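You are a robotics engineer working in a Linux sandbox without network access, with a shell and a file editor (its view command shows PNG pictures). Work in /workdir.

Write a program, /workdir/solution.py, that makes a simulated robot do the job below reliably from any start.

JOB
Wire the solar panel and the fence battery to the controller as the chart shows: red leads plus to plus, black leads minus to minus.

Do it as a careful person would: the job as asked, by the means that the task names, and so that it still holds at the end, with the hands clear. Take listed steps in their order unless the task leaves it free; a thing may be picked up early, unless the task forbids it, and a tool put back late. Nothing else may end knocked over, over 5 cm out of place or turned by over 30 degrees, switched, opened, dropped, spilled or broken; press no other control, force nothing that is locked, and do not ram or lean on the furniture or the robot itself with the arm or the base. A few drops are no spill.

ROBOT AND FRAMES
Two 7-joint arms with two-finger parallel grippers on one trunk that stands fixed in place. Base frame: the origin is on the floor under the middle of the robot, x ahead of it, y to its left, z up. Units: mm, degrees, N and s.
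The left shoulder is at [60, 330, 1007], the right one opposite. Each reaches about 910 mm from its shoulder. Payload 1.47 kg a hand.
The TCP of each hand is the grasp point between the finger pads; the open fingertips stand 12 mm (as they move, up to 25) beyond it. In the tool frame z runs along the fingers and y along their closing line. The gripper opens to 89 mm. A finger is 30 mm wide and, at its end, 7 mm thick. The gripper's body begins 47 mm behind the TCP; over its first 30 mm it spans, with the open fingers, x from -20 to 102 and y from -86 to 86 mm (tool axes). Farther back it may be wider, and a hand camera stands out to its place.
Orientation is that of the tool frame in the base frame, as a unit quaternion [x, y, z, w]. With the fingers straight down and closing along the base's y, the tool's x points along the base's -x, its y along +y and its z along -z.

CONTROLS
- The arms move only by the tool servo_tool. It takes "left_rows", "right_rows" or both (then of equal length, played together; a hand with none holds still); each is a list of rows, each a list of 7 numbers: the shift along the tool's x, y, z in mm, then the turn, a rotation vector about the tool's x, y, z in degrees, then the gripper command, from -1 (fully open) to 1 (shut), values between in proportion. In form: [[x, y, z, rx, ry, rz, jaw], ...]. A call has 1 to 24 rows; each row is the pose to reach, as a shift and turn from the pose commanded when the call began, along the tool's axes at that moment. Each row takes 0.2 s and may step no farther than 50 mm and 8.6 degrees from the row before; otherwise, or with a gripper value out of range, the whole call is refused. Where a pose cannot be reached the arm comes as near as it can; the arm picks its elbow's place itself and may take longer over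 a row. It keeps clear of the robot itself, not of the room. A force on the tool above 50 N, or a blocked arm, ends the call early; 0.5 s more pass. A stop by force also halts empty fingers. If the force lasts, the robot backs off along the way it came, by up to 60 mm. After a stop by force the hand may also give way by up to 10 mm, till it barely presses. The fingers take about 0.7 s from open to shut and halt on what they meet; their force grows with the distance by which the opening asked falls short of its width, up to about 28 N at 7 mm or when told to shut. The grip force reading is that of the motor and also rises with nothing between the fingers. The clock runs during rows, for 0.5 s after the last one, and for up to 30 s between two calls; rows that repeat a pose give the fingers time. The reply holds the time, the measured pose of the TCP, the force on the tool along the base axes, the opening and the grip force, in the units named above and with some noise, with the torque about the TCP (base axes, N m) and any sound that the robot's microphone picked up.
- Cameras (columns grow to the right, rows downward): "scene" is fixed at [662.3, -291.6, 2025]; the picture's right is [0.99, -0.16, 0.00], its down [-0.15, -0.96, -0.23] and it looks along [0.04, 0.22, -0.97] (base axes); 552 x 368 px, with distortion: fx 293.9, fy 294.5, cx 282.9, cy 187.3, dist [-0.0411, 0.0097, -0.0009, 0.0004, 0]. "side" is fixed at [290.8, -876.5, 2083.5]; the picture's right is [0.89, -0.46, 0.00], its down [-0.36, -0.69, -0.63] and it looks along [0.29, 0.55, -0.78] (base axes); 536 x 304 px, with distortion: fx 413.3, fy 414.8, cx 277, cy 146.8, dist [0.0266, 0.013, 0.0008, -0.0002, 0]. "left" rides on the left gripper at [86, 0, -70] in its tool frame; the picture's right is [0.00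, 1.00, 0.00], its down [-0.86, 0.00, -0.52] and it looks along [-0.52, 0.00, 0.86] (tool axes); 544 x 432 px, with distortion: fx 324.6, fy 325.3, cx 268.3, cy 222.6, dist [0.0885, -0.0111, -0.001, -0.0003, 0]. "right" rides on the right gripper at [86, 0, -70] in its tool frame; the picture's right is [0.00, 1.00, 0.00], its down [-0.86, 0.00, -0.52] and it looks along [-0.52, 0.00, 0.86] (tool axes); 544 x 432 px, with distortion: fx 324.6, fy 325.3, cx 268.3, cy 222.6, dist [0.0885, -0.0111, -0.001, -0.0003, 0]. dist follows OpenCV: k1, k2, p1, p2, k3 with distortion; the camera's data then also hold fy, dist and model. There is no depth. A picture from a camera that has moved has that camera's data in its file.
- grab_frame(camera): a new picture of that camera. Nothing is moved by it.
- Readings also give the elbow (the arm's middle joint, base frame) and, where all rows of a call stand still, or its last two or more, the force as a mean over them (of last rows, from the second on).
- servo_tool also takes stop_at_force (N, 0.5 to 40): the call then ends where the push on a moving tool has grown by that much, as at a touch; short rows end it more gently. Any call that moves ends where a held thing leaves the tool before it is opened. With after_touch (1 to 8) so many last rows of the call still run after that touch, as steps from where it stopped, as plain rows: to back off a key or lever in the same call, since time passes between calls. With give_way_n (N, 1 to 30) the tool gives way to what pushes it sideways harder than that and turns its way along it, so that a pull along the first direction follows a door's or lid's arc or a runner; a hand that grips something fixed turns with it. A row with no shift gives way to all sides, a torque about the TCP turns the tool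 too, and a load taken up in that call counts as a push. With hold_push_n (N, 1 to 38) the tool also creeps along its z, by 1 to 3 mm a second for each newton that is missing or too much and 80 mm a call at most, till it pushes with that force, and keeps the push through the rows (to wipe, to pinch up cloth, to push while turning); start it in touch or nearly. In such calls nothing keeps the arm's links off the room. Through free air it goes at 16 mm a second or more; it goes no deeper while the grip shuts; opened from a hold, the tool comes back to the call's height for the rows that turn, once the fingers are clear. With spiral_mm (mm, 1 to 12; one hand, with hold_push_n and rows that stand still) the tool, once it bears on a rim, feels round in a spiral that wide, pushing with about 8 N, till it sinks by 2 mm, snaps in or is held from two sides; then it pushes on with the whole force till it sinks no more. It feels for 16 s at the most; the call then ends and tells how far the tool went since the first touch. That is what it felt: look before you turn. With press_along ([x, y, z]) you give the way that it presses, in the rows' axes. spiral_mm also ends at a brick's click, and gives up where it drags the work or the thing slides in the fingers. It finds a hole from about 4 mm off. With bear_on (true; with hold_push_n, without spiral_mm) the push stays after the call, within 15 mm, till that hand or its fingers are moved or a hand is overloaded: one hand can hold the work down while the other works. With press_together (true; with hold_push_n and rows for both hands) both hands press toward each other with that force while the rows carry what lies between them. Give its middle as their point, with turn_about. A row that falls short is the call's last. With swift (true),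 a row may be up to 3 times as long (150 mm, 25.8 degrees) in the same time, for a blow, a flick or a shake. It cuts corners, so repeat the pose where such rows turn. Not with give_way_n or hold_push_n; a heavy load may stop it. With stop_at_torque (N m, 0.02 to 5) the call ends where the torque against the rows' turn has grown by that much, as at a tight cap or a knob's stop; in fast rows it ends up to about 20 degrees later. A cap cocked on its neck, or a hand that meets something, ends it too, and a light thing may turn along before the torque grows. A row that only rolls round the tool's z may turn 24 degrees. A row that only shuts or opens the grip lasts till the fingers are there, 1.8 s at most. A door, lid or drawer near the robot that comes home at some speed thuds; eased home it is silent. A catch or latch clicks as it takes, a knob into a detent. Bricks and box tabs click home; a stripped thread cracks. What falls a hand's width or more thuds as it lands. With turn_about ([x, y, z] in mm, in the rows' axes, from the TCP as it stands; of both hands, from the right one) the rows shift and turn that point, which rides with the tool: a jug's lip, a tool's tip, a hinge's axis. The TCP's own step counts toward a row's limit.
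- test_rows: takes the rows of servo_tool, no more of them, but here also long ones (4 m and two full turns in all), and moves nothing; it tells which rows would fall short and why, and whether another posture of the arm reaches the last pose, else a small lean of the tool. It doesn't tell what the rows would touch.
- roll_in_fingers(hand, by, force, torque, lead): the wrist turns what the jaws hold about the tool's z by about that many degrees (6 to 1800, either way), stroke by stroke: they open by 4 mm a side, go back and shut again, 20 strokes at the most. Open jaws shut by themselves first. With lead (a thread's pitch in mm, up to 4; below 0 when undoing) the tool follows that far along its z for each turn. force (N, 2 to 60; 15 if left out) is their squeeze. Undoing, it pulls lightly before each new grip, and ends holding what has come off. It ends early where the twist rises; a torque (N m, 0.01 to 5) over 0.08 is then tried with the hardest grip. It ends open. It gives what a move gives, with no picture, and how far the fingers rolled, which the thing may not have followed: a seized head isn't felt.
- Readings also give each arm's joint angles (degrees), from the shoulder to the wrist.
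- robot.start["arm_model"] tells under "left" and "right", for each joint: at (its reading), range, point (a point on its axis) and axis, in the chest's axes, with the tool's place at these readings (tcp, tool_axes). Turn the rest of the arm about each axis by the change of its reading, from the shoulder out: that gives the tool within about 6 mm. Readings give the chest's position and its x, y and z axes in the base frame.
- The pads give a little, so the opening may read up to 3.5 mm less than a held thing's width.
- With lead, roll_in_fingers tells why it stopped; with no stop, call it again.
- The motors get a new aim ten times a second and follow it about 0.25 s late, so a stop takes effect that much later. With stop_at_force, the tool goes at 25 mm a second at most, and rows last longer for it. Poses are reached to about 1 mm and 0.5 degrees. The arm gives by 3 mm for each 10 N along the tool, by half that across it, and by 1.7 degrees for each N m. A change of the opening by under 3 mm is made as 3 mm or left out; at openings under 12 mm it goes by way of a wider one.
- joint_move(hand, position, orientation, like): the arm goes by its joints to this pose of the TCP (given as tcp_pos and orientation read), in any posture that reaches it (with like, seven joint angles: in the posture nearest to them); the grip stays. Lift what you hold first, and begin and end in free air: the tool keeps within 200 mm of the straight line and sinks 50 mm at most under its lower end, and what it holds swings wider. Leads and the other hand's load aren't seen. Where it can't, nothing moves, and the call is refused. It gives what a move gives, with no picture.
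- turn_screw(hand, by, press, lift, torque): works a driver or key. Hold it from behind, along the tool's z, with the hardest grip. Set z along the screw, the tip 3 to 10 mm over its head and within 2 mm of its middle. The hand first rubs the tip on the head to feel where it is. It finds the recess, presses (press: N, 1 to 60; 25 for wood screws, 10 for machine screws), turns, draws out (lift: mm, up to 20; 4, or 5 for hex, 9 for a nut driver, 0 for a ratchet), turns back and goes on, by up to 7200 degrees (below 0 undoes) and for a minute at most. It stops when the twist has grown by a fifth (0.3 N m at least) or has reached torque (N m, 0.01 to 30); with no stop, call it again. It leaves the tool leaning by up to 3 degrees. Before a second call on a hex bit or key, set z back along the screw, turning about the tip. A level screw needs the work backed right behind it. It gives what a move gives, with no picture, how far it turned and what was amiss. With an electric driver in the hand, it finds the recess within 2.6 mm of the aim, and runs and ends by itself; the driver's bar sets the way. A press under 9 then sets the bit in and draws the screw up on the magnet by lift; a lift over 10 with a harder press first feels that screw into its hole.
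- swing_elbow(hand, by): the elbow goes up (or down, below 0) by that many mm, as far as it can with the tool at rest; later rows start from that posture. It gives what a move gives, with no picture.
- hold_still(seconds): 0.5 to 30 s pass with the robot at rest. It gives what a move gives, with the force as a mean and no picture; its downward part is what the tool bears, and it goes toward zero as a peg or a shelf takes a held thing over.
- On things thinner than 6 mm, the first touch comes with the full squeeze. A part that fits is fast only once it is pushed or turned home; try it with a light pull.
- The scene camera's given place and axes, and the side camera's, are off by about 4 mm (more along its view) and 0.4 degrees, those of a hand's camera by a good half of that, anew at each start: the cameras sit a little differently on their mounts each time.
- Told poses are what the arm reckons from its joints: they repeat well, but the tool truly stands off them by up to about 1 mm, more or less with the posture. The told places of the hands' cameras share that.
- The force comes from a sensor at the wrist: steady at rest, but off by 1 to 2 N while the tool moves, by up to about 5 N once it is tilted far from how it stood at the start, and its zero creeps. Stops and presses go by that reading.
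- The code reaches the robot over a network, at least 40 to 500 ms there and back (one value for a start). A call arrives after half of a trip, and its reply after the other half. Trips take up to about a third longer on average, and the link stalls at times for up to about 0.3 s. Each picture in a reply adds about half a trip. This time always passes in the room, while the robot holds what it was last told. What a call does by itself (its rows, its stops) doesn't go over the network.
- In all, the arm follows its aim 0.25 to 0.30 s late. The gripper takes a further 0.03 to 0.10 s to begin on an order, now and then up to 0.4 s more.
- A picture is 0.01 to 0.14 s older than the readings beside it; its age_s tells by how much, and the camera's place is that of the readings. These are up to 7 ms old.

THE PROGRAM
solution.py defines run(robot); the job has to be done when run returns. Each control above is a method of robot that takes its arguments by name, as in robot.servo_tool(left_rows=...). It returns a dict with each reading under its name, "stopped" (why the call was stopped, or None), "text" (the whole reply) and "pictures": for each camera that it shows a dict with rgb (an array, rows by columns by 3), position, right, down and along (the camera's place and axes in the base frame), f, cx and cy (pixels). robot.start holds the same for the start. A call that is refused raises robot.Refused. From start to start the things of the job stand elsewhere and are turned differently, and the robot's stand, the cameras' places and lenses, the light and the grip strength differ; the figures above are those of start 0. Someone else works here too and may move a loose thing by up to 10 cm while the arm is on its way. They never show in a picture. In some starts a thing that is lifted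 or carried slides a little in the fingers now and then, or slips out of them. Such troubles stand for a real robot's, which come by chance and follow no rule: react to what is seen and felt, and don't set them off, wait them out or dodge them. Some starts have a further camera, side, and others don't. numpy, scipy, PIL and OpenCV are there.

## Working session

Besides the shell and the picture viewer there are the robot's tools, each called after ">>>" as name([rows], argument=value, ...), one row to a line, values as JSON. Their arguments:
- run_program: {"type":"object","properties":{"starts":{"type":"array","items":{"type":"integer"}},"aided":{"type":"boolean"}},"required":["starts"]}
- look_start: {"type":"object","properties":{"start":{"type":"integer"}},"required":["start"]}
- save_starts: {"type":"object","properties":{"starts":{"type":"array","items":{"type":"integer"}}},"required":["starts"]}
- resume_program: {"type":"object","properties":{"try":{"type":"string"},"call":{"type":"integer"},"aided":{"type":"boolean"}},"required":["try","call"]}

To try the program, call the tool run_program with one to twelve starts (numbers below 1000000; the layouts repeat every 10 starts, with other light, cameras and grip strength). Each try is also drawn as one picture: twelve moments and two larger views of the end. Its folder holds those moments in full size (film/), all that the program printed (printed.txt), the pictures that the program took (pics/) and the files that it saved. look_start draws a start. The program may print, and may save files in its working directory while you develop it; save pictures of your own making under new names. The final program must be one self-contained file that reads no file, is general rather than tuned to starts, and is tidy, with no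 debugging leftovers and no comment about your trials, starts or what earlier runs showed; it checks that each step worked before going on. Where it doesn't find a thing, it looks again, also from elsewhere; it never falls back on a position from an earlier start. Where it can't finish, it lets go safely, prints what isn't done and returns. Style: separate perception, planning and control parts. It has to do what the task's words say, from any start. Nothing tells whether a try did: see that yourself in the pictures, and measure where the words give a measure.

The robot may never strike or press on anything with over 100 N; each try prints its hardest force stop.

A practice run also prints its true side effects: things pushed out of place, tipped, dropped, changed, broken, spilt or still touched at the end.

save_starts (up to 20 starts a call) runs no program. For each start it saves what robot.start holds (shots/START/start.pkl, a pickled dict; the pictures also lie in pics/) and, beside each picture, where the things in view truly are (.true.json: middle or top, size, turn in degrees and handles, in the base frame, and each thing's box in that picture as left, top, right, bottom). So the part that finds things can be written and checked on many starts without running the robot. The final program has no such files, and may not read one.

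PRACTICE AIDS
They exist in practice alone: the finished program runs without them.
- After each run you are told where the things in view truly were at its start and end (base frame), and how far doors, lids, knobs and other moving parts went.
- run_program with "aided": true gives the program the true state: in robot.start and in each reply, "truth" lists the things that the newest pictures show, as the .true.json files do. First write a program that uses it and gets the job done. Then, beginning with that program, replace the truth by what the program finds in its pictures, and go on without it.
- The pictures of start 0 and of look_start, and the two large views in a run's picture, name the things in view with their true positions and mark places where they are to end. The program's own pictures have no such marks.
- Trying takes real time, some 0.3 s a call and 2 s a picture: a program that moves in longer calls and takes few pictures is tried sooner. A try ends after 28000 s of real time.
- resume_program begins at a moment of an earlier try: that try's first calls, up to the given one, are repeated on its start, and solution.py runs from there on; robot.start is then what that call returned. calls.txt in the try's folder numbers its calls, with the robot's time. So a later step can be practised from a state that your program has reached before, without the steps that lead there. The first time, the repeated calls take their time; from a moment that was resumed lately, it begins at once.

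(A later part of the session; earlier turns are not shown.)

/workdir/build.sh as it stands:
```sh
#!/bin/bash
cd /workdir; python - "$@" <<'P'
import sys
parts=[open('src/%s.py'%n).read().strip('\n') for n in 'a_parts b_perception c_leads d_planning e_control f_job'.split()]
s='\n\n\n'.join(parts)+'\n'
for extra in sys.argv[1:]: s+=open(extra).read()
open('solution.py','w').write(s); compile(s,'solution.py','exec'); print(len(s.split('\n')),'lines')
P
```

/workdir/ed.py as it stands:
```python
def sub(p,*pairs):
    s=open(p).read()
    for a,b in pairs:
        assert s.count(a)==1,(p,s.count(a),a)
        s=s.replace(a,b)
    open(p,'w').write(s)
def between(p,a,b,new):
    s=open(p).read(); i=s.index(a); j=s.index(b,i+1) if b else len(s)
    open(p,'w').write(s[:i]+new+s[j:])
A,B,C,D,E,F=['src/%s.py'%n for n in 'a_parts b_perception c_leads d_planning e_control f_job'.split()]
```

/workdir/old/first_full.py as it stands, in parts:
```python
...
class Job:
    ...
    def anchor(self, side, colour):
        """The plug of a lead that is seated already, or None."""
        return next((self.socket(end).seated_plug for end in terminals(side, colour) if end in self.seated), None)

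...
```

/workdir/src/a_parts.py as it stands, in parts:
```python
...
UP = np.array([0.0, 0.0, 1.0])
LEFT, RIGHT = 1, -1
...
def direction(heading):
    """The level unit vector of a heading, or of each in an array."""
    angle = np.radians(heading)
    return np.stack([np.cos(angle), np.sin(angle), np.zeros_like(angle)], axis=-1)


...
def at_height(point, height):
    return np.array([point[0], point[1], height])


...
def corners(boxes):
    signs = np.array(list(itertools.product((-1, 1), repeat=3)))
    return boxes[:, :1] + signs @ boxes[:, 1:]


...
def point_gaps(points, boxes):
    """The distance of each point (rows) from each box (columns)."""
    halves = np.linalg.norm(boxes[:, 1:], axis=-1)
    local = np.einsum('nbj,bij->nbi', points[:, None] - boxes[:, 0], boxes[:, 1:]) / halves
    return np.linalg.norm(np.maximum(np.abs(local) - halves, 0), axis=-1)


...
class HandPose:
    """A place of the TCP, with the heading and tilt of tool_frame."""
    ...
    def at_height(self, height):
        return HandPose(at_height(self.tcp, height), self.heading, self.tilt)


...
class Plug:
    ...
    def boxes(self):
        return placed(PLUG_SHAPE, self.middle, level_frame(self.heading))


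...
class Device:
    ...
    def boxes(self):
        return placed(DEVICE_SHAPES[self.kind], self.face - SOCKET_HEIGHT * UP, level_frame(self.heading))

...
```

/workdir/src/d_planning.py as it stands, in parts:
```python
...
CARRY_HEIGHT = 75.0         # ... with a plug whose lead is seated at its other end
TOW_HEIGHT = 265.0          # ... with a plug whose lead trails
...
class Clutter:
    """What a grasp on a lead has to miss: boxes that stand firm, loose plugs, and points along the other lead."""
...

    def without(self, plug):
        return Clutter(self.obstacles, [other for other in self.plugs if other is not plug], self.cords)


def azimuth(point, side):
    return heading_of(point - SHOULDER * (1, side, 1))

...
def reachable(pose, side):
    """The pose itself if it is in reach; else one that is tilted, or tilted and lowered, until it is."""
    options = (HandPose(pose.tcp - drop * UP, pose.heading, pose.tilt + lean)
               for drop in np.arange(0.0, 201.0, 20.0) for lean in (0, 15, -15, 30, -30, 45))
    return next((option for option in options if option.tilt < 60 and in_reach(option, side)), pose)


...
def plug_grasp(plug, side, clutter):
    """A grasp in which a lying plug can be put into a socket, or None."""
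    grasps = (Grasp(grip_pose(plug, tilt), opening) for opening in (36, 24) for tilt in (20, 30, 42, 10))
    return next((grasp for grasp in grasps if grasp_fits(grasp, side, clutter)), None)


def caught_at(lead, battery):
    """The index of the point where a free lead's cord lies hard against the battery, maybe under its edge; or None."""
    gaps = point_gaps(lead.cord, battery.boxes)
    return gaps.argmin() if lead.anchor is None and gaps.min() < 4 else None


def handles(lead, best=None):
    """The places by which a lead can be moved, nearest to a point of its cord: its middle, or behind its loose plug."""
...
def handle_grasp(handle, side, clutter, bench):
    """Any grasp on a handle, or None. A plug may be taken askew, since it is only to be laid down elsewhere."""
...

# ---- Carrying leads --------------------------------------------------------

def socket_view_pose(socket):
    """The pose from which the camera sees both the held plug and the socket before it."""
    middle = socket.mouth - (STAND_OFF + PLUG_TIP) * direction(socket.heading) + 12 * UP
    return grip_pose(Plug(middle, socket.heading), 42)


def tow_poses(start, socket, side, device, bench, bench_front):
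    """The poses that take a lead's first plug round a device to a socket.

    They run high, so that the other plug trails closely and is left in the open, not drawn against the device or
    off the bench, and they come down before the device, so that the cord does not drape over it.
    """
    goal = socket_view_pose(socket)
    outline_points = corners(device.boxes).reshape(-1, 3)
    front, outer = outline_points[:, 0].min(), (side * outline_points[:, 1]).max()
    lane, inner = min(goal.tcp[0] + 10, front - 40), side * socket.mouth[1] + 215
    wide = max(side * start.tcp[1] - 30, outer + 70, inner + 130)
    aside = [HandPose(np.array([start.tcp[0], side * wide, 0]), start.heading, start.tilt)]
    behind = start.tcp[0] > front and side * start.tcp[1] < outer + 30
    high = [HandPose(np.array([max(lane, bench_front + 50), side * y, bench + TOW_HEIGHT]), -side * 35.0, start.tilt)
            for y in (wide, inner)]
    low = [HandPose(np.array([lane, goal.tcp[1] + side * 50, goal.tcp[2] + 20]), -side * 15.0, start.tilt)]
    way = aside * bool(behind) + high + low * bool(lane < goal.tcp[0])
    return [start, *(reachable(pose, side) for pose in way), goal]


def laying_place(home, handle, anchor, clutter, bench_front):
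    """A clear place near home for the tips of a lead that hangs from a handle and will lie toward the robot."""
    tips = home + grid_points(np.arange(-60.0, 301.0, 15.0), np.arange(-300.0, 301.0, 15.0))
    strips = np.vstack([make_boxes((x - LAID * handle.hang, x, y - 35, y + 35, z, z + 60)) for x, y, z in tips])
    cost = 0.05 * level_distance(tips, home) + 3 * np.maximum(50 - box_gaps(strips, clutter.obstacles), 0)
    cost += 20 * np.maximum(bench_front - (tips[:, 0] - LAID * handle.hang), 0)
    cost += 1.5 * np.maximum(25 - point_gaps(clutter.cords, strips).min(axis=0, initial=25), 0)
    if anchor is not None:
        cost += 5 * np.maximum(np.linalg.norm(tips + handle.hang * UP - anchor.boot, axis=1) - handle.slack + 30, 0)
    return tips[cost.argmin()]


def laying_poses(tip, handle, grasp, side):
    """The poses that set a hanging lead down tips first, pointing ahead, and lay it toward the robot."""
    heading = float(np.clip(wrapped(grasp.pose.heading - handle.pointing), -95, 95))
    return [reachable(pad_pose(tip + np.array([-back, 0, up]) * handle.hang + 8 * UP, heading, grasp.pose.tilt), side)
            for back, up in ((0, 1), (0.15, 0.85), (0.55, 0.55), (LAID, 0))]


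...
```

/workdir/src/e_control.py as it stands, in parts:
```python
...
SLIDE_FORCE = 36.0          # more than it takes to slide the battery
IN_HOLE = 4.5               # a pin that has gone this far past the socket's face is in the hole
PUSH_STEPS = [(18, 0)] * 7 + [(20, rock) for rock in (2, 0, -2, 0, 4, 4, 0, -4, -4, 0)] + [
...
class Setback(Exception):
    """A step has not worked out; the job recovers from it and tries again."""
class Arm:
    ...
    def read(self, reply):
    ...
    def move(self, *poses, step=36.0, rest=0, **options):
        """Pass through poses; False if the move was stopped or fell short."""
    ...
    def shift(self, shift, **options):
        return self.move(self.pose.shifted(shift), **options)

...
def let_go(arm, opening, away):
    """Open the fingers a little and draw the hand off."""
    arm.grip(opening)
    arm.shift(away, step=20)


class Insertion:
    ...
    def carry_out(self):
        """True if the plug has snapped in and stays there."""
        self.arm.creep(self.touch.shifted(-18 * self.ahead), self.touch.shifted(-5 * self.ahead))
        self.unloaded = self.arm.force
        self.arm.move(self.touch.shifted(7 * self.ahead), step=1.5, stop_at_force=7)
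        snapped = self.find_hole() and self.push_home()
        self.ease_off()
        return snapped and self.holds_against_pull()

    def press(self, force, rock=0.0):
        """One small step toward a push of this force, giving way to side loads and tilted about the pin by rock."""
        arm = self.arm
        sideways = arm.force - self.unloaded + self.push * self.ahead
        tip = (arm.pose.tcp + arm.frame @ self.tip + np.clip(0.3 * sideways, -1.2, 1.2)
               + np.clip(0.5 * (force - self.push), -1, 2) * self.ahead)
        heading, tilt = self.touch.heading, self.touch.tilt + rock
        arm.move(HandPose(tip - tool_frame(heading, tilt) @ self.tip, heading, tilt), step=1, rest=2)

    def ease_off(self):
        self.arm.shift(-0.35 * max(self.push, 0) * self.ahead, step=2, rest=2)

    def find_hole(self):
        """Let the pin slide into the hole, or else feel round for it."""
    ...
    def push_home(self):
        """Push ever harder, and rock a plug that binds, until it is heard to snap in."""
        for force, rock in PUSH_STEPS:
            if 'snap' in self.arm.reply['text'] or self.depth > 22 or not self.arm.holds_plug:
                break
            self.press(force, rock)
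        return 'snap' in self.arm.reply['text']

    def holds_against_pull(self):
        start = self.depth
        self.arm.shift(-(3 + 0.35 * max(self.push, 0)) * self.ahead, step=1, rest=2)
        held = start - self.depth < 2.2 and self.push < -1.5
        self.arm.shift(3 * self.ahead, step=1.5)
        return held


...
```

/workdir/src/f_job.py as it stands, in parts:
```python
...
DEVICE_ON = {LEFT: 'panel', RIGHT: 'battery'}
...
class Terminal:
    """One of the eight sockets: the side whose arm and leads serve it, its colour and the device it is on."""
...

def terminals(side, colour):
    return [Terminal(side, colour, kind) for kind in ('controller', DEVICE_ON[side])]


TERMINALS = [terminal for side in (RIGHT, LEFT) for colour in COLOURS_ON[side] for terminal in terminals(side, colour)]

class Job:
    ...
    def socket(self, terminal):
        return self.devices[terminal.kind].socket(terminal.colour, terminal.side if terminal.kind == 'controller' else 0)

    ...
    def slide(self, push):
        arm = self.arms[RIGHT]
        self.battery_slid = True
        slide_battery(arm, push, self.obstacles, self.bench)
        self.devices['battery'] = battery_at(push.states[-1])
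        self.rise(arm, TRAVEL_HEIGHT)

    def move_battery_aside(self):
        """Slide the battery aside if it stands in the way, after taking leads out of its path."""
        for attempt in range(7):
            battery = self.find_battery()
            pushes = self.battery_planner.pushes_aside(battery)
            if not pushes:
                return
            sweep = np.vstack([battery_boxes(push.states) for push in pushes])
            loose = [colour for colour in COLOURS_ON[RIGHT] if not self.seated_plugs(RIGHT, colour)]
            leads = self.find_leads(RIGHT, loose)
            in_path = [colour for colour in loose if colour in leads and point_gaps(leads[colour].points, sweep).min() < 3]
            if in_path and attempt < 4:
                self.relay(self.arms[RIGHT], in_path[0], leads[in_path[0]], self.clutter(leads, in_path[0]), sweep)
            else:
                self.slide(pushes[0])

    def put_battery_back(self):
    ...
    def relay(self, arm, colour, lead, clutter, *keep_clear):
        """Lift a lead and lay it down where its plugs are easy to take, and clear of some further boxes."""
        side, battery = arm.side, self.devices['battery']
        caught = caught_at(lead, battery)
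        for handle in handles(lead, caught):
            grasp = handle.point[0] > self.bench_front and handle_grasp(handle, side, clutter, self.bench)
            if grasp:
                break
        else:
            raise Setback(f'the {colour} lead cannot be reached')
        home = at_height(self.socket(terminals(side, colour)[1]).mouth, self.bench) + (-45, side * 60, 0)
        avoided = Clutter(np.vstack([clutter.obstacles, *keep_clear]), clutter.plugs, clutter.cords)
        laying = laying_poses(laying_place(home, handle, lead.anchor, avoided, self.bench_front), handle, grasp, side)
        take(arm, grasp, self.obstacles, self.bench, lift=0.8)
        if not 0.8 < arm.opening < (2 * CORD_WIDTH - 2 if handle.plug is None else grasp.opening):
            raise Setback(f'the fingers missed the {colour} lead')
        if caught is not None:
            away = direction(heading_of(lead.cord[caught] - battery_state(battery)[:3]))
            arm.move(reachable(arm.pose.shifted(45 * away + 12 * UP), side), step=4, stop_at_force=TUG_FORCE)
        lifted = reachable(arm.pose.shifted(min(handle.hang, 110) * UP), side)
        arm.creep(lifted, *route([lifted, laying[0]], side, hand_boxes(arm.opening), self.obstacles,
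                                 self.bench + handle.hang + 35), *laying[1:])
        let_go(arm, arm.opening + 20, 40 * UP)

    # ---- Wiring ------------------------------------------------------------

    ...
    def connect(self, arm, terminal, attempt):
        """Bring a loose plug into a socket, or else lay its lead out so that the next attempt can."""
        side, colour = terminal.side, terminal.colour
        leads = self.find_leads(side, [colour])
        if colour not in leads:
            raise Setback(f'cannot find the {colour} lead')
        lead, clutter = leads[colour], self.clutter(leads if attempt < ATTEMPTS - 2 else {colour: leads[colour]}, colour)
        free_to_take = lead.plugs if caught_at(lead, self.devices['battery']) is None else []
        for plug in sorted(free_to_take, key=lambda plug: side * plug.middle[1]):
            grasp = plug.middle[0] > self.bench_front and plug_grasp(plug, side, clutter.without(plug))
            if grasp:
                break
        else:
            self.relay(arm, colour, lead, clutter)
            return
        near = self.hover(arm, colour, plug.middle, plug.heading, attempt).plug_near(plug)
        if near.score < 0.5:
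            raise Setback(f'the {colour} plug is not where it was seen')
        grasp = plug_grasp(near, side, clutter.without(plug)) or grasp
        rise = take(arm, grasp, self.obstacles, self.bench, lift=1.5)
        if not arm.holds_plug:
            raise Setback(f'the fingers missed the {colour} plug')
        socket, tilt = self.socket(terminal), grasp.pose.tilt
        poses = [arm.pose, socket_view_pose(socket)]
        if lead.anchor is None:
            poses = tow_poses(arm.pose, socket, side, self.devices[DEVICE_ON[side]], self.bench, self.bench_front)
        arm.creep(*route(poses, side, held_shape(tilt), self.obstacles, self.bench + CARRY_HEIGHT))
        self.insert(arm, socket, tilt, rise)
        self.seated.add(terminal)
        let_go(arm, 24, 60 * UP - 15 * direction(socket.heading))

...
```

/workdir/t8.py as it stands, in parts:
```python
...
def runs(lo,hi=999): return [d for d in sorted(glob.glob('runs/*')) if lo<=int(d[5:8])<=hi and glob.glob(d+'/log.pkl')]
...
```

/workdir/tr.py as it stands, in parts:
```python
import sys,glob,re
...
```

```bash
cd /workdir; python tr.py 25:5 98 118; python tr.py 25:8 55 75
```

```text
 98 214s pic 17 insert H([612. -72. 814.] -44 42) q [-10 62 69 98 -99 92 127]
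 98 214s held_plug_offset = [2.5 0.5 0. ] 
 98 214s find_socket = S([ 665.7 -123.7 778.2] -43.7) 
 101 222s . [636.8 -97.2 799.1] f [-5.4 1.8 -1.3] w 14.1 
 101 222s find_hole = True 
 102 224s . [637.5 -97.6 799. ] f [-6.7 3.5 0.3] w 14.1 
 103 225s . [638.8 -99.5 799. ] f [-4.3 5. -1.7] w 14.1 
 104 227s . [639.1 -99.4 799.2] f [-8.2 4.2 0.5] w 14.1 
 105 229s . [639. -99.6 799.2] f [-7.2 7. -0.3] w 14.1 
 106 231s . [639.1 -99.5 798.9] f [-10.8 6.8 0.3] w 14.1 
 107 233s . [639.1 -99.7 799. ] f [-11.6 8.9 0.2] w 14.1 
 108 234s . [ 639.6 -100.1 799.2] f [-12.8 9.9 0.3] w 14.1 
 109 236s . [639.3 -99.4 798.1] f [-12.3 12.6 0.2] w 14.1 
 110 238s . [ 639.7 -100. 799.2] f [-13.7 13.1 0.3] w 14.1 
 111 240s . [ 644.8 -104.6 800.5] f [-9. 10.5 -1.1] w 14.1 heard: snap
 111 240s push_home = True 
 112 242s . [ 644.7 -104.6 800.4] f [-1.8 9.1 -2.9] w 14.1 
 113 244s . [ 644.6 -104.4 800.2] f [ 2.7 5.7 -3.1] w 14.1 
 114 245s . [ 644.5 -104.5 800.2] f [ 1.7 7.9 -3.4] w 14.1 
 114 245s holds_against_pull = False 
 114 245s plug_in = False 
 115 248s . [624.9 -87.9 800.3] f [-0.1 0.3 -0.4] w 14.1 heard: pop
 117 250s pic 18 insert H([611. -72. 814.] -44 42) q [-10 62 68 98 -98 91 127]
 117 250s held_plug_offset = [1.5 0.5 0. ] 
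 117 250s find_socket = S([ 663.5 -123.3 778.2] -43.7) 
 58 131s elbow by -111 left -7 q [ -30 60 92 127 -114 105 121] [552.6 -97.2 928.9]
 59 131s pic 11 find_battery H([553. -97. 929.] -27 58) q [ -30 60 92 127 -114 105 121]
 59 131s tracked_battery = battery([ 656.6 -151.1 780. ] -27.0) | r[745, 562, 747]/19 r[762, 510, 747]/19 b[728, 388, 749]/-112~78 b[688, 356, 747]/-75 r[577, -157, 747]/
 59 131s pushes_aside = [] 
 59 131s > connect the battery's plus socket 1
 61 135s elbow by 73 left 2 q [-73 60 116 130 -82 74 68] [ 543.2 -199.7 1016.4]
 62 135s pic 12 find_leads H([ 543. -200. 1016.] 0 33) q [-73 60 116 130 -82 74 68]
 62 135s find_leads = {red:L(P([ 577. -157.4 749. ] -76 s1.13) s1.77), black:L(P([ 697. -474.2 749. ] -16 s0.82) P([ 711.6 -422.2 749. ] -15 s0.75) s1.48)} | r[745, 562, 
 62 135s caught_at = None 
 64 140s elbow by -41 left -5 q [-54 58 104 126 -89 87 100] [ 545.9 -162.7 954. ]
 66 142s . [ 548.4 -126.8 888. ] f [-0.3 0. 0. ] w 88.7 
 67 142s pic 13 hover H([ 548. -127. 888.] -47 33) q [-32 55 87 114 -85 94 126]
 67 142s plug_near = P([ 577.4 -158.2 749. ] -76 s1.22) | r[745, 562, 747]/19 r[762, 510, 747]/19 b[728, 388, 749]/-112~78 b[688, 356, 747]/-75 r[577, -157, 747]/92 r[686
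 67 142s > take G(H([ 574. -143. 772.] -76 20) 36) 742.0
 68 145s . [ 548.5 -126.5 892.3] f [0.2 0.1 0. ] w 35.7 
 71 155s . [ 574.4 -144.1 768.6] f [0.1 0.2 0.6] w 35.7 stopped in row 13 (right hand): the force on the tool change
 72 156s . [ 573.1 -143.8 769.6] f [ 0. 0.1 -0.2] w 35.7 
 73 158s . [ 573.2 -143.8 769.6] f [ 0.2 0. -0.1] w 13.9 
 73 158s take = -2.5 
 74 163s > insert S([ 666.8 -131.1 780. ] -27.0) 20 -2.5
 75 163s pic 14 insert H([600. -97. 816.] -27 42) q [ -26 58 73 115 -106 80 119]
 75 163s held_plug_offset = [ 1. -1. 0.] 
 75 163s find_socket = S([ 667.7 -130.9 780. ] -27.0) 
```

```bash
cd /workdir; cp -r src old/src_c5_start; cat > /tmp/e1.py <<'P'
exec(open('ed.py').read())
sub(E,
("""        snapped = self.find_hole() and self.push_home()
        self.ease_off()
        return snapped and self.holds_against_pull()
""","""        seated = self.find_hole() and self.push_home() and self.holds_against_pull()
        self.press(0)
        return seated
"""),
("""        sideways = arm.force - self.unloaded + self.push * self.ahead
        tip = (arm.pose.tcp + arm.frame @ self.tip + np.clip(0.3 * sideways, -1.2, 1.2)
               + np.clip(0.5 * (force - self.push), -1, 2) * self.ahead)
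""","""        sideways, missing = arm.force - self.unloaded + self.push * self.ahead, force - self.push
        tip = (arm.pose.tcp + arm.frame @ self.tip + np.clip(0.3 * sideways, -1.2, 1.2)
               + min(0.5 * missing, 2, 0.35 * missing if missing < 0 else 2) * self.ahead)
"""),
("""    def ease_off(self):
        self.arm.shift(-0.35 * max(self.push, 0) * self.ahead, step=2, rest=2)

""",""),
("""                self.ease_off()
                self.arm.move(rest=2, hold""","""                self.press(0)
                self.arm.move(rest=2, hold"""),
("""        start = self.depth
        self.arm.shift(-(3 + 0.35 * max(self.push, 0)) * self.ahead, step=1, rest=2)
        held = start - self.depth < 2.2 and self.push < -1.5
        self.arm.shift(3 * self.ahead, step=1.5)
        return held
""","""        least = self.depth - 3
        for _ in range(8):
            if self.depth > least and self.push > -LIGHT_PULL:
                self.press(-LIGHT_PULL - 2)
        return self.depth > least
"""),
("""IN_HOLE = 4.5 ""","""LIGHT_PULL = 2.5            # a seated plug holds against this
IN_HOLE = 4.5 """),
)
sub(E,("min(0.5 * missing, 2, 0.35 * missing if missing < 0 else 2)","(min(0.5 * missing, 2) if missing > 0 else 0.35 * missing)"))

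between(D,"def tow_poses(","def laying_place(",'''def carrying_poses(start, socket, side, device, bench, bench_front, trailing):
    """The poses that take a plug to a socket, round the front of the device on its side.

    If the lead's other plug trails, they run high, so that it follows closely and is left in the open, not drawn
    against the device or off the bench; and they come down before the device, so that no cord drapes over it.
    """
    goal = socket_view_pose(socket)
    outline_points = corners(device.boxes).reshape(-1, 3)
    front, outer = outline_points[:, 0].min(), (side * outline_points[:, 1]).max()
    lane, out = min(goal.tcp[0] + 10, front - 40), side * start.tcp[1]
    way = []
    if trailing:
        inner = min(side * socket.mouth[1] + 215, outer + 100)
        wide = max(out - 30, np.clip(inner + 130, outer + 70, outer + 140))
        if start.tcp[0] > front and out < outer + 30:
            way.append(HandPose(np.array([start.tcp[0], side * wide, 0]), start.heading, start.tilt))
        way += [HandPose(np.array([max(lane, bench_front + 50), side * y, bench + TOW_HEIGHT]), -side * 35.0, start.tilt)
                for y in (wide, inner)]
    elif start.tcp[0] > lane and out > outer:
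        way.append(HandPose(np.array([lane, side * max(out - 50, outer), 0]), start.heading / 2, start.tilt))
    if lane < goal.tcp[0] and (trailing or out > side * goal.tcp[1] + 120):
        way.append(HandPose(np.array([lane, goal.tcp[1] + side * 50, goal.tcp[2] + 20]), -side * 15.0, start.tilt))
    return [start, *(reachable(pose, side) if pose.tcp[2] else pose for pose in way), goal]


''')
sub(D,("""        cost += 5 * np.maximum(np.linalg.norm(tips + handle.hang * UP - anchor.boot, axis=1) - handle.slack + 30, 0)
""","""        cost += 5 * np.maximum(np.linalg.norm(tips + handle.hang * UP - anchor.boot, axis=1) - handle.slack + 30, 0)
        lines = np.linspace(anchor.boot - 25 * direction(anchor.heading), tips, 15)
        cost += 500 * np.any([point_gaps(points, clutter.obstacles).min(axis=1) < 5 for points in lines], axis=0)
"""),
('''def caught_at(''','''def takeable_plug(lead, side, clutter, bench_front):
    """The innermost plug of a lead that can be taken for a socket as it lies, with its grasp; or None."""
    for plug in sorted(lead.plugs, key=lambda plug: side * plug.middle[1]):
        grasp = plug.middle[0] > bench_front and plug_grasp(plug, side, clutter.without(plug))
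        if grasp:
            return plug, grasp
    return None


def caught_at('''),
('''# ---- Carrying leads ''','''def takeable_handle(lead, side, clutter, bench, bench_front, best=None):
    """The best of a lead's handles that can be taken, with its grasp; or None."""
    for handle in handles(lead, best):
        grasp = handle.point[0] > bench_front and handle_grasp(handle, side, clutter, bench)
        if grasp:
            return handle, grasp
    return None


# ---- Carrying leads '''),
('''    def without(self, plug):
        return Clutter(self.obstacles, [other for other in self.plugs if other is not plug], self.cords)
''','''    def without(self, plug):
        return Clutter(self.obstacles, [other for other in self.plugs if other is not plug], self.cords)

    def with_boxes(self, *boxes):
        return Clutter(np.vstack([self.obstacles, *boxes]), self.plugs, self.cords)
'''))

sub(F,('''def terminals(side, colour):
    return [Terminal(side, colour, kind) for kind in ('controller', DEVICE_ON[side])]
''','''def terminals(side, colour):
    """A lead's two sockets, in the order that leaves its second plug lying where no other cord runs."""
    ends = [Terminal(side, colour, kind) for kind in ('controller', DEVICE_ON[side])]
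    return ends[::-1] if (side, colour) == (RIGHT, 'black') else ends
'''),
('''            in_path = [colour for colour in loose if colour in leads and point_gaps(leads[colour].points, sweep).min() < 3]
            if in_path and attempt < 4:
                self.relay(self.arms[RIGHT], in_path[0], leads[in_path[0]], self.clutter(leads, in_path[0]), sweep)
            else:
                self.slide(pushes[0])
''','''            for colour in [colour for colour in loose if colour in leads and attempt < 4]:
                lead, clutter = leads[colour], self.clutter(leads, colour)
                shut_in = takeable_plug(lead, RIGHT, clutter.with_boxes(sweep[-1:]), self.bench_front) is None
                if point_gaps(lead.points, sweep).min() < (150 if shut_in else 3):
                    if self.relay(self.arms[RIGHT], colour, lead, clutter, sweep):
                        break
            else:
                self.slide(pushes[0])
'''),
('''"""Slide the battery aside if it stands in the way, after taking leads out of its path."""''',
 '''"""Slide the battery aside if it stands in the way, after moving any lead that it would run over or shut in."""'''),
('''        """Lift a lead and lay it down where its plugs are easy to take, and clear of some further boxes."""''',
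 '''        """Lay a lead where its plugs are easy to take, clear of some further boxes; False if it cannot be reached."""'''),
('''        for handle in handles(lead, caught):
            grasp = handle.point[0] > self.bench_front and handle_grasp(handle, side, clutter, self.bench)
            if grasp:
                break
        else:
            raise Setback(f'the {colour} lead cannot be reached')
        home = at_height(self.socket(terminals(side, colour)[1]).mouth, self.bench) + (-45, side * 60, 0)
        avoided = Clutter(np.vstack([clutter.obstacles, *keep_clear]), clutter.plugs, clutter.cords)
        laying = laying_poses(laying_place(home, handle, lead.anchor, avoided, self.bench_front), handle, grasp, side)
''','''        choice = takeable_handle(lead, side, clutter, self.bench, self.bench_front, caught)
        if choice is None:
            return False
        handle, grasp = choice
        home = at_height(self.devices[DEVICE_ON[side]].socket(colour).mouth, self.bench) + (-45, side * 60, 0)
        tip = laying_place(home, handle, lead.anchor, clutter.with_boxes(*keep_clear), self.bench_front)
        laying = laying_poses(tip, handle, grasp, side)
'''),
('''        let_go(arm, arm.opening + 20, 40 * UP)
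''','''        let_go(arm, arm.opening + 20, 40 * UP)
        return True
'''),
('''        free_to_take = lead.plugs if caught_at(lead, self.devices['battery']) is None else []
        for plug in sorted(free_to_take, key=lambda plug: side * plug.middle[1]):
            grasp = plug.middle[0] > self.bench_front and plug_grasp(plug, side, clutter.without(plug))
            if grasp:
                break
        else:
            self.relay(arm, colour, lead, clutter)
            return
''','''        choice = takeable_plug(lead, side, clutter, self.bench_front)
        if choice is None or caught_at(lead, self.devices['battery']) is not None:
            if not self.relay(arm, colour, lead, clutter):
                raise Setback(f'the {colour} lead cannot be reached')
            return
        plug, grasp = choice
'''),
('''        poses = [arm.pose, socket_view_pose(socket)]
        if lead.anchor is None:
            poses = tow_poses(arm.pose, socket, side, self.devices[DEVICE_ON[side]], self.bench, self.bench_front)
''','''        poses = carrying_poses(arm.pose, socket, side, self.devices[DEVICE_ON[side]], self.bench, self.bench_front,
                               trailing=lead.anchor is None)
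'''))
P
python /tmp/e1.py && ./build.sh dev.py
```

```text
1724 lines
```

```bash
cd /workdir; cat > /tmp/e1.py <<'P'
exec(open('ed.py').read())
sub(D,("*(reachable(pose, side) if pose.tcp[2] else pose for pose in way)","*(reachable(pose, side) for pose in way)"),
("np.array([start.tcp[0], side * wide, 0])","np.array([start.tcp[0], side * wide, bench + CARRY_HEIGHT])"),
("np.array([lane, side * max(out - 50, outer), 0]), start.heading / 2, start.tilt))","np.array([lane, side * max(out - 50, outer), bench + CARRY_HEIGHT]), start.heading / 2,\n                            start.tilt))"))
P
python /tmp/e1.py && ./build.sh dev.py
```

```text
1725 lines
```

>>> run_program(starts=[0,2,4,5], aided=true)

```text
start 0: the program ran to its end; ended at 822 s after 406 calls; force stops 0; side effects: none; picture: runs/027_start0/film.png
truly, at the start (base frame, mm): red lead middle [551.0, 420.0, 743.0]; red plug middle [646.0, 479.0, 747.0], turned -73.0 degrees; red plug middle [662.0, 427.0, 747.0], turned -73.0 degrees; black lead middle [586.0, 305.0, 743.0]; black plug middle [670.0, 377.0, 747.0], turned -63.0 degrees; black plug middle [695.0, 329.0, 747.0], turned -63.0 degrees; red lead middle [568.0, -335.0, 743.0]; red plug middle [676.0, -307.0, 747.0], turned -89.0 degrees; red plug middle [677.0, -361.0, 747.0], turned -89.0 degrees; black lead middle [718.0, -381.0, 743.0]; black plug middle [784.0, -286.0, 747.0], turned -69.0 degrees; black plug middle [803.0, -336.0, 747.0], turned -69.0 degrees; fence battery middle [653.0, -105.0, 793.0], turned -68.0 degrees
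truly, at the end (base frame, mm): red lead middle [584.0, 191.0, 761.0]; red plug middle [686.0, 266.0, 778.0], turned -90.0 degrees; red plug middle [687.0, 115.0, 778.0], turned -90.0 degrees; black lead middle [585.0, 145.0, 759.0]; black plug middle [686.0, 220.0, 778.0], turned -90.0 degrees; black plug middle [686.0, 70.0, 778.0], turned -90.0 degrees; red lead middle [574.0, -100.0, 777.0]; red plug middle [627.0, -199.0, 778.0], turned 118.0 degrees; red plug middle [687.0, 10.0, 778.0], turned -89.0 degrees; black lead middle [613.0, -146.0, 774.0]; black plug middle [687.0, -35.0, 778.0], turned -94.0 degrees; black plug middle [644.0, -241.0, 778.0], turned -69.0 degrees; fence battery middle [691.0, -198.0, 793.0], turned -68.0 degrees
Setback while putting the battery back: the arm fell short of its goal
Setback while putting the battery back: the arm fell short of its goal
Setback while putting the battery back: the arm fell short of its goal
Setback while putting the battery back: the arm fell short of its goal
Setback while putting the battery back: the arm fell short of its goal
Setback while putting the battery back: the arm fell short of its goal
Done: all eight plugs are seated.
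TRUTH r[686, 266, 778]/0 r[687, 115, 778]/0 b[686, 220, 778]/0 b[686, 70, 778]/0 r[627, -199, 778]/-152 r[687, 10, 778]/1~91 b[687, -35, 778]/-4 b[644, -241, 778]/21 BAT[691, -198, 793]/22
time 821.9 calls 406

start 2: the program ran to its end; ended at 831 s after 403 calls; force stops 0; side effects: none; picture: runs/027_start2/film.png
truly, at the start (base frame, mm): red lead middle [598.0, 600.0, 743.0]; red plug middle [708.0, 582.0, 747.0], turned -113.0 degrees; red plug middle [687.0, 532.0, 747.0], turned -113.0 degrees; black lead middle [576.0, 284.0, 743.0]; black plug middle [648.0, 369.0, 747.0], turned -54.0 degrees; black plug middle [679.0, 325.0, 747.0], turned -54.0 degrees; red lead middle [788.0, -142.0, 743.0]; red plug middle [890.0, -188.0, 747.0], turned -128.0 degrees; red plug middle [855.0, -229.0, 747.0], turned -128.0 degrees; black lead middle [694.0, -511.0, 743.0]; black plug middle [764.0, -425.0, 747.0], turned -53.0 degrees; black plug middle [797.0, -468.0, 747.0], turned -53.0 degrees; fence battery middle [624.0, -88.0, 793.0], turned -70.0 degrees
truly, at the end (base frame, mm): red lead middle [598.0, 600.0, 743.0]; red plug middle [708.0, 582.0, 747.0], turned -113.0 degrees; red plug middle [687.0, 532.0, 747.0], turned -113.0 degrees; black lead middle [576.0, 284.0, 743.0]; black plug middle [648.0, 369.0, 747.0], turned -54.0 degrees; black plug middle [679.0, 325.0, 747.0], turned -54.0 degrees; red lead middle [605.0, 13.0, 779.0]; red plug middle [531.0, 33.0, 747.0], turned -149.0 degrees; red plug middle [686.0, 10.0, 777.0], turned -90.0 degrees; black lead middle [574.0, -136.0, 772.0]; black plug middle [617.0, -241.0, 778.0], turned -71.0 degrees; black plug middle [687.0, -35.0, 778.0], turned -90.0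 degrees; fence battery middle [666.0, -199.0, 793.0], turned -70.0 degrees
Setback at the battery's plus socket: the hand met something
Setback at the battery's plus socket: the fingers missed the red lead
Setback while putting the battery back: the arm fell short of its goal
Setback while putting the battery back: the arm fell short of its goal
Setback while putting the battery back: the arm fell short of its goal
Setback while putting the battery back: the arm fell short of its goal
Setback while putting the battery back: the arm fell short of its goal
too many setbacks
TRUTH r[708, 582, 747]/-23 r[687, 532, 747]/-23 b[648, 369, 747]/36 b[679, 325, 747]/36 r[531, 33, 747]/-59 r[686, 10, 777]/0~91 b[617, -241, 778]/19 b[687, -35, 778]/0 BAT[666, -199, 793]/20
time 831.1 calls 403

start 4: the program ran to its end; ended at 703 s after 362 calls; force stops 0; side effects: none; picture: runs/027_start4/film.png
truly, at the start (base frame, mm): red lead middle [716.0, 513.0, 743.0]; red plug middle [821.0, 549.0, 747.0], turned -85.0 degrees; red plug middle [825.0, 495.0, 747.0], turned -85.0 degrees; black lead middle [545.0, 313.0, 743.0]; black plug middle [643.0, 365.0, 747.0], turned -76.0 degrees; black plug middle [656.0, 312.0, 747.0], turned -76.0 degrees; red lead middle [605.0, -337.0, 743.0]; red plug middle [708.0, -294.0, 747.0], turned -81.0 degrees; red plug middle [716.0, -347.0, 747.0], turned -81.0 degrees; black lead middle [567.0, -494.0, 743.0]; black plug middle [648.0, -418.0, 747.0], turned -61.0 degrees; black plug middle [674.0, -466.0, 747.0], turned -61.0 degrees; fence battery middle [618.0, -66.0, 793.0], turned -54.0 degrees
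truly, at the end (base frame, mm): red lead middle [584.0, 190.0, 760.0]; red plug middle [686.0, 266.0, 778.0], turned -90.0 degrees; red plug middle [687.0, 115.0, 778.0], turned -90.0 degrees; black lead middle [585.0, 145.0, 759.0]; black plug middle [687.0, 220.0, 778.0], turned -90.0 degrees; black plug middle [687.0, 70.0, 778.0], turned -90.0 degrees; red lead middle [551.0, -59.0, 772.0]; red plug middle [563.0, -129.0, 778.0], turned -132.0 degrees; red plug middle [687.0, 10.0, 778.0], turned -89.0 degrees; black lead middle [560.0, -82.0, 766.0]; black plug middle [597.0, -158.0, 778.0], turned -42.0 degrees; black plug middle [686.0, -34.0, 778.0], turned -92.0 degrees
Done: all eight plugs are seated.
TRUTH r[686, 266, 778]/0 r[687, 115, 778]/0~91 b[687, 220, 778]/0 b[687, 70, 778]/0 r[563, -129, 778]/-42~91 r[687, 10, 778]/1 b[597, -158, 778]/48~91 b[686, -34, 778]/-2 BAT[620, -98, 793]/49
time 703.4 calls 362

start 5: the program ran to its end; ended at 1020 s after 463 calls; force stops 0; side effects: none; picture: runs/027_start5/film.png
truly, at the start (base frame, mm): red lead middle [758.0, 412.0, 743.0]; red plug middle [842.0, 485.0, 747.0], turned -63.0 degrees; red plug middle [867.0, 437.0, 747.0], turned -63.0 degrees; black lead middle [578.0, 452.0, 743.0]; black plug middle [689.0, 451.0, 747.0], turned -104.0 degrees; black plug middle [675.0, 399.0, 747.0], turned -104.0 degrees; red lead middle [559.0, -270.0, 743.0]; red plug middle [669.0, -285.0, 747.0], turned -111.0 degrees; red plug middle [649.0, -335.0, 747.0], turned -111.0 degrees; black lead middle [662.0, -422.0, 743.0]; black plug middle [772.0, -434.0, 747.0], turned -110.0 degrees; black plug middle [753.0, -485.0, 747.0], turned -110.0 degrees
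truly, at the end (base frame, mm): red lead middle [591.0, 197.0, 772.0]; red plug middle [687.0, 115.0, 778.0], turned -90.0 degrees; red plug middle [686.0, 265.0, 778.0], turned -62.0 degrees; black lead middle [584.0, 145.0, 759.0]; black plug middle [687.0, 220.0, 778.0], turned -90.0 degrees; black plug middle [686.0, 69.0, 778.0], turned -90.0 degrees; red lead middle [581.0, -26.0, 769.0]; red plug middle [654.0, -117.0, 778.0], turned -167.0 degrees; red plug middle [685.0, 10.0, 778.0], turned -90.0 degrees; black lead middle [582.0, -59.0, 769.0]; black plug middle [623.0, -149.0, 778.0], turned -134.0 degrees; black plug middle [686.0, -35.0, 778.0], turned -89.0 degrees; fence battery middle [683.0, -174.0, 793.0], turned -133.0 degrees
Setback at the controller's battery minus socket: the hand met something
Done: all eight plugs are seated.
TRUTH r[687, 115, 778]/0 r[686, 265, 778]/28 b[687, 220, 778]/0 b[686, 69, 778]/0 r[654, -117, 778]/-77~91 r[685, 10, 778]/0 b[623, -149, 778]/-44 b[686, -35, 778]/1~89 BAT[683, -174, 793]/-43
time 1019.5 calls 463
```

```bash
cd /workdir; python tr.py 27; grep -n SHORT runs/027_start0/trace.txt | head -2 | cut -c1-900
```

```text
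== 027_start0 822s spirals [] pics 52
    17 31s pushes_aside = [Push(270 0.00 100)] 
    154 303s > relay black L(P([ 640.5 -357.3 749.2] -80 s0.84) s1.46)
    214 433s pushes_back = [Push(90 0.15 30), Push(90 0.30 50)] 
    217 441s !! Setback while putting the battery back: the arm fell short of its goal
    222 450s pushes_back = [Push(90 0.15 30), Push(90 0.30 50)] 
    225 457s !! Setback while putting the battery back: the arm fell short of its goal
    230 466s pushes_back = [Push(90 0.15 30), Push(90 0.30 50)] 
    233 474s !! Setback while putting the battery back: the arm fell short of its goal
    238 483s pushes_back = [Push(90 0.30 60)] 
    241 490s !! Setback while putting the battery back: the arm fell short of its goal
    246 498s pushes_back = [Push(90 0.15 30), Push(90 0.30 50)] 
    249 506s !! Setback while putting the battery back: the arm fell short of its goal
    254 514s pushes_back = [Push(90 0.15 30), Push(90 0.30 50)] 
    257 521s !! Setback while putting the battery back: the arm fell short of its goal
== 027_start2 831s spirals [] pics 54
    17 27s pushes_aside = [Push(270 0.00 120)] 
    23 38s > relay red L(P([ 853.5 -229.8 749. ] -38 s1.22) P([ 887.9 -189.4 749. ] -38 s1.21) s2.06)
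    38 91s pushes_aside = [Push(270 0.00 120)] 
    96 210s > relay red L(P([576.7 -85.4 749. ] -101 s1.10) s1.91)
    115 251s > relay red L(P([558.5 -81.2 749. ] -108 s0.98) s1.80)
    137 296s > relay red L(P([ 537.1 -101.2 749. ] -112 s0.99) s1.36)
    157 340s > relay red L(P([563.3 -75.6 749. ] -106 s0.98) s1.78)
    179 385s > relay red L(P([532.3 -97.8 749. ] -118 s0.90) s1.20)
    200 430s > relay red L(P([546.7 -97.6 749. ] -116 s0.91) s1.21)
    222 475s > relay red L(P([544.1 -98.2 749. ] -109 s0.90) s1.27)
    246 528s > relay red L(P([522.7 8.2 749. ] 174 s0.93) s1.25)
    254 551s !! Setback at the battery's plus socket: the hand met something
    272 577s > relay red L(P([532.9 32.8 749. ] 150 s1.08) s1.35)
    279 594s !! Setback at the battery's plus socket: the fingers missed the red lead
    363 764s pushes_back = [Push(90 0.15 100)] 
    367 771s !! Setback while putting the battery back: the arm fell short of its goal
    372 778s pushes_back = [Push(90 0.15 100)] 
    376 786s !! Setback while putting the battery back: the arm fell short of its goal
    381 793s pushes_back = [Push(90 0.15 100)] 
    385 802s !! Setback while putting the battery back: the arm fell short of its goal
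    390 809s pushes_back = [Push(90 0.15 100)] 
    394 816s !! Setback while putting the battery back: the arm fell short of its goal
    399 824s pushes_back = [Push(90 0.15 100)] 
    403 831s !! Setback while putting the battery back: the arm fell short of its goal
== 027_start4 703s spirals [] pics 45
    19 29s pushes_aside = [Push(270 -0.15 150)] 
    187 367s pushes_back = [Push(90 0.30 120)] 
== 027_start5 1020s spirals ['103', '152'] pics 55
    20 36s pushes_aside = [Push(0 -0.45 40)] 
    181 409s > relay black L(P([ 630.9 -145. 747.2] -44 s0.89) s1.26)
    192 435s !! Setback at the controller's battery minus socket: the hand met something
    221 480s > relay black L(P([ 531.9 -235.4 747.2] -75 s0.76) s1.29)
    246 534s > relay black L(P([ 650.9 -300.2 747.2] -52 s0.81) s1.46)
18:  26    54s    SHORT at H([650. -93. 829.] 113 -10) q [-17.  68.  75.  78. -74.  86. -56.] goal [H([618. -15. 828.] 112 -12), H([622. -24. 828.] 112 -12), H([626. -34. 828.] 112 -12), H([630. -43. 828.] 112 -12), H([633. -52. 828.] 112 -12), H([637. -61. 828.] 112 -12), H([641. -71. 828.] 112 -12), H([645. -80. 828.] 112 -12), H([648. -89. 828.] 112 -12), H([652. -98. 828.] 112 -12), H([ 656. -108.  828.] 112 -12)] ["right joints allow a turn about the tool's z of: [240.0, -120.0]"]
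218: 217   441s    SHORT at H([ 653. -281.  905.] 75 30) q [  2.  74. -60.  25. -93. -94.  86.] goal [H([ 668. -284.  904.] 82 27)] ['right hand out of reach, approached as far as the arm can: row 5 (row 5: joint 6 at its end (1 is at the shoulder); short by 15.0 mm and 7.0 degrees)', "right joints allow a turn about the tool's z of: [90.0, -260.0]"]
```

View /workdir/runs/027_start4/film.png

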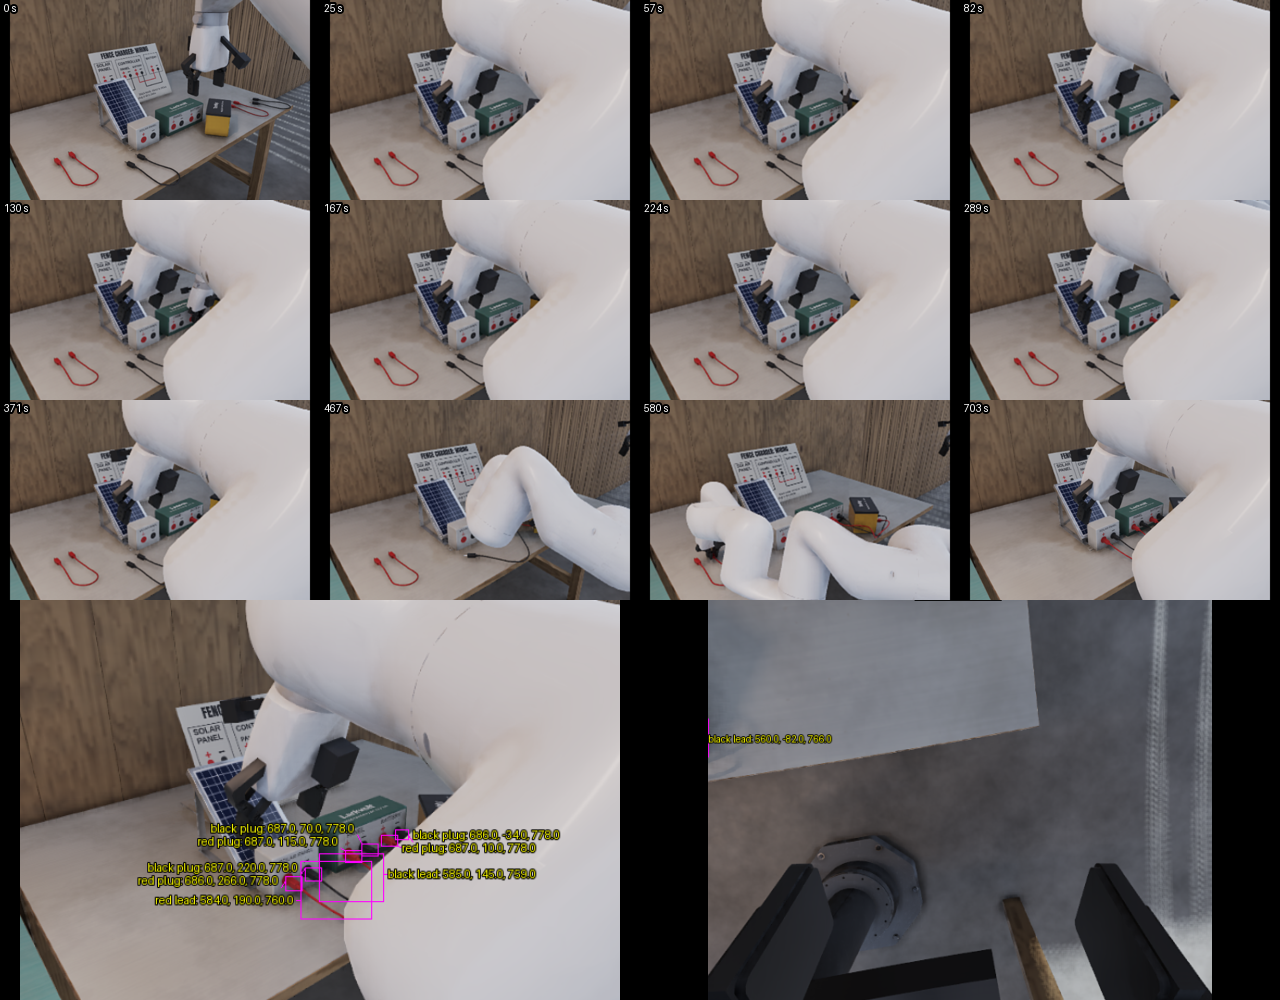

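```bash
cd /workdir; python tr.py 27:0 205 218 200; echo; python tr.py 27:2 55 116 210 | grep -v " \. "
```

```text
 205 420s . [669.8 -34. 798.8] f [ 1.1 2.2 -2.2] w 13.9 
 206 422s . [669.7 -34. 798.7] f [ 5.5 3.6 -3.8] w 13.9 
 206 422s holds_against_pull = True 
 207 424s . [669.8 -34.2 798.9] f [-2.5 0.9 1.5] w 13.9 
 207 424s plug_in = True 
 208 425s . [671.2 -35. 798.5] f [-0.1 -0.3 -0.2] w 24.1 
 213 433s elbow by 67 left 9 q [ -97 63 92 146 -132 24 70] [ 539.5 -259.1 928.8]
 214 433s pic 29 find_battery H([ 540. -259. 929.] 22 58) q [ -97 63 92 146 -132 24 70]
 214 433s tracked_battery = battery([ 647. -214.6 780.2] 21.9) | r[646, 479, 747]/17 r[662, 427, 747]/17 b[670, 377, 747]/27 b[695, 329, 747]/27 r[627, -199, 778]/-152 r[687, 10, 778]/1~91 b[687, -35,
 214 433s pushes_back = [Push(90 0.15 30), Push(90 0.30 50)] 
 216 439s elbow by -91 left -4 q [ 37 61 -77 102 -78 -90 64] [ 603.3 -271.4 917. ]
 217 441s SHORT at H([ 653. -281. 905.] 75 30) q [ 2. 74. -60. 25. -93. -94. 86.] goal [H([ 668. -284. 904.] 82 27)] ['right hand out of reach, approached as far as the arm can: row 5 (row 5: joint 6 
 217 441s !! Setback while putting the battery back: the arm fell short of its goal
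 217 441s > recover
 218 442s SHORT at H([ 651. -281. 915.] 75 30) q [ 4. 72. -60. 30. -94. -95. 84.] goal [H([ 653. -281. 1002.] 75 30)] ['right hand out of reach, approached as far as the arm can: row 1 (row 1: joint 6

 55 123s pic 12 find_battery H([ 511. -259. 928.] 21 58) q [-103 66 94 153 -133 28 71]
 55 123s tracked_battery = battery([ 621.4 -215.5 780. ] 19.9) | r[708, 582, 747]/-23 r[687, 532, 747]/-23 b[648, 369, 747]/36 b[679, 325, 747]/36 r[689, -344, 747]/-18 r[623, -388, 747]/-11 b[764, -425, 747]/3
 55 123s pushes_aside = [] 
 55 123s > connect the controller's battery plus socket 0
 57 126s elbow by -43 left 1 q [-99 60 115 133 -75 62 46] [ 552.9 -349.4 1016.7]
 58 126s pic 13 find_leads H([ 553. -349. 1017.] -0 33) q [-99 60 115 133 -75 62 46]
 58 126s find_leads = {red:L(P([ 687.3 -343.8 749. ] -19 s0.99) P([ 623.1 -387.4 749. ] -12 s0.96) s1.82), black:L(P([ 787.1 -460.2 749. ] 38 s0.95) P([ 752.7 -419. 749. ] 42 s0.94) s1.78)} | r[708, 582, 747]/-
 58 126s caught_at = None 
 61 130s pic 14 hover H([ 582. -379. 889.] -12 33) q [-90 57 92 134 -96 52 68]
 61 130s plug_near = P([ 622.7 -387.8 749. ] -10 s1.11) | r[708, 582, 747]/-23 r[687, 532, 747]/-23 b[648, 369, 747]/36 b[679, 325, 747]/36 r[689, -344, 747]/-18 r[623, -388, 747]/-11 b[764, -425, 747]/37 b[797
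 61 130s > take G(H([ 607. -385. 772.] -10 20) 36) 742.0
 67 142s take = -2.8 
 69 173s > insert S([700.2 10.4 780. ] 0.2) 20 -2.8
 70 173s pic 15 insert H([625. 10. 815.] 0 42) q [ -13 54 61 105 -108 56 102]
 70 173s held_plug_offset = [ 4. -0.5 0. ] 
 70 173s find_socket = S([699.8 9.8 780. ] 0.2) 
 72 177s find_hole = True 
 80 189s push_home = True 
 85 197s holds_against_pull = True 
 86 198s plug_in = True 
 92 207s elbow by 47 left 4 q [-103 64 96 153 -132 28 73] [ 510.5 -256.1 928.9]
 93 207s pic 16 find_battery H([ 510. -256. 929.] 20 57) q [-103 64 96 153 -132 28 73]
 93 207s tracked_battery = battery([ 621.4 -215.3 780. ] 19.8) | r[708, 582, 747]/-23 r[687, 532, 747]/-23 b[648, 369, 747]/36 b[679, 325, 747]/36 r[576, -86, 747]/-101 r[687, 10, 778]/0 b[764, -425, 747]/37 b[
 93 207s pushes_aside = [] 
 93 207s > connect the battery's plus socket 1
 95 210s elbow by -66 left -4 q [-74 59 115 131 -81 72 68] [ 542. -198.6 1015.9]
 96 210s pic 17 find_leads H([ 542. -199. 1016.] 0 33) q [-74 59 115 131 -81 72 68]
 96 210s find_leads = {red:L(P([576.7 -85.4 749. ] -101 s1.10) s1.91), black:L(P([ 754.3 -416. 749. ] 38 s1.07) P([ 787.1 -457.6 749. ] 36 s0.96) s1.42)} | r[708, 582, 747]/-23 r[687, 532, 747]/-23 b[648, 369, 
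 96 210s > relay red L(P([576.7 -85.4 749. ] -101 s1.10) s1.91)
 96 210s caught_at = None 
 96 210s laying_place = [613.8 -44.1 742. ] 
 96 210s > laying_poses [613.8 -44.1 742. ] Handle([591. -23. 744.] hang 91 cord) G(H([591. -21. 772.] 72 20) 26) -1
 96 210s > take G(H([591. -21. 772.] 72 20) 26) 742.0
 98 215s elbow by 47 left 7 q [-59 58 98 121 -73 56 31] [ 566.9 -110.1 953.9]
 100 218s elbow by 42 left 0 q [-33 59 80 101 -56 56 -13] [591.1 -21.6 892. ]
 104 228s take = -2.7 
 111 248s elbow by 49 left 6 q [-102 64 95 153 -133 28 73] [ 510.6 -255.2 928.4]
 112 248s pic 18 find_battery H([ 511. -255. 928.] 20 58) q [-102 64 95 153 -133 28 73]
 112 248s tracked_battery = battery([ 621.5 -215.3 780. ] 20.0) | r[708, 582, 747]/-23 r[687, 532, 747]/-23 b[648, 369, 747]/36 b[679, 325, 747]/36 r[557, -83, 747]/-107 r[687, 10, 778]/0 b[764, -425, 747]/37 b
 112 248s pushes_aside = [] 
 112 248s > connect the battery's plus socket 2
 114 251s elbow by -65 left -4 q [-74 59 115 131 -81 72 68] [ 542.3 -199.4 1015.9]
 115 251s pic 19 find_leads H([ 542. -199. 1016.] 0 33) q [-74 59 115 131 -81 72 68]
 115 251s find_leads = {red:L(P([558.5 -81.2 749. ] -108 s0.98) s1.80), black:L(P([ 754.7 -415.2 749. ] 38 s1.07) P([ 787.1 -457.2 749. ] 36 s0.97) s1.42)} | r[708, 582, 747]/-23 r[687, 532, 747]/-23 b[648, 369
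 115 251s > relay red L(P([558.5 -81.2 749. ] -108 s0.98) s1.80)
 115 251s caught_at = None 
 115 251s laying_place = [613.8 -44.1 742. ] 
 115 251s > laying_poses [613.8 -44.1 742. ] Handle([578. -20. 744.] hang 91 cord) G(H([578. -18. 772.] 61 20) 26) -1
 115 251s > take G(H([578. -18. 772.] 61 20) 26) 742.0
```

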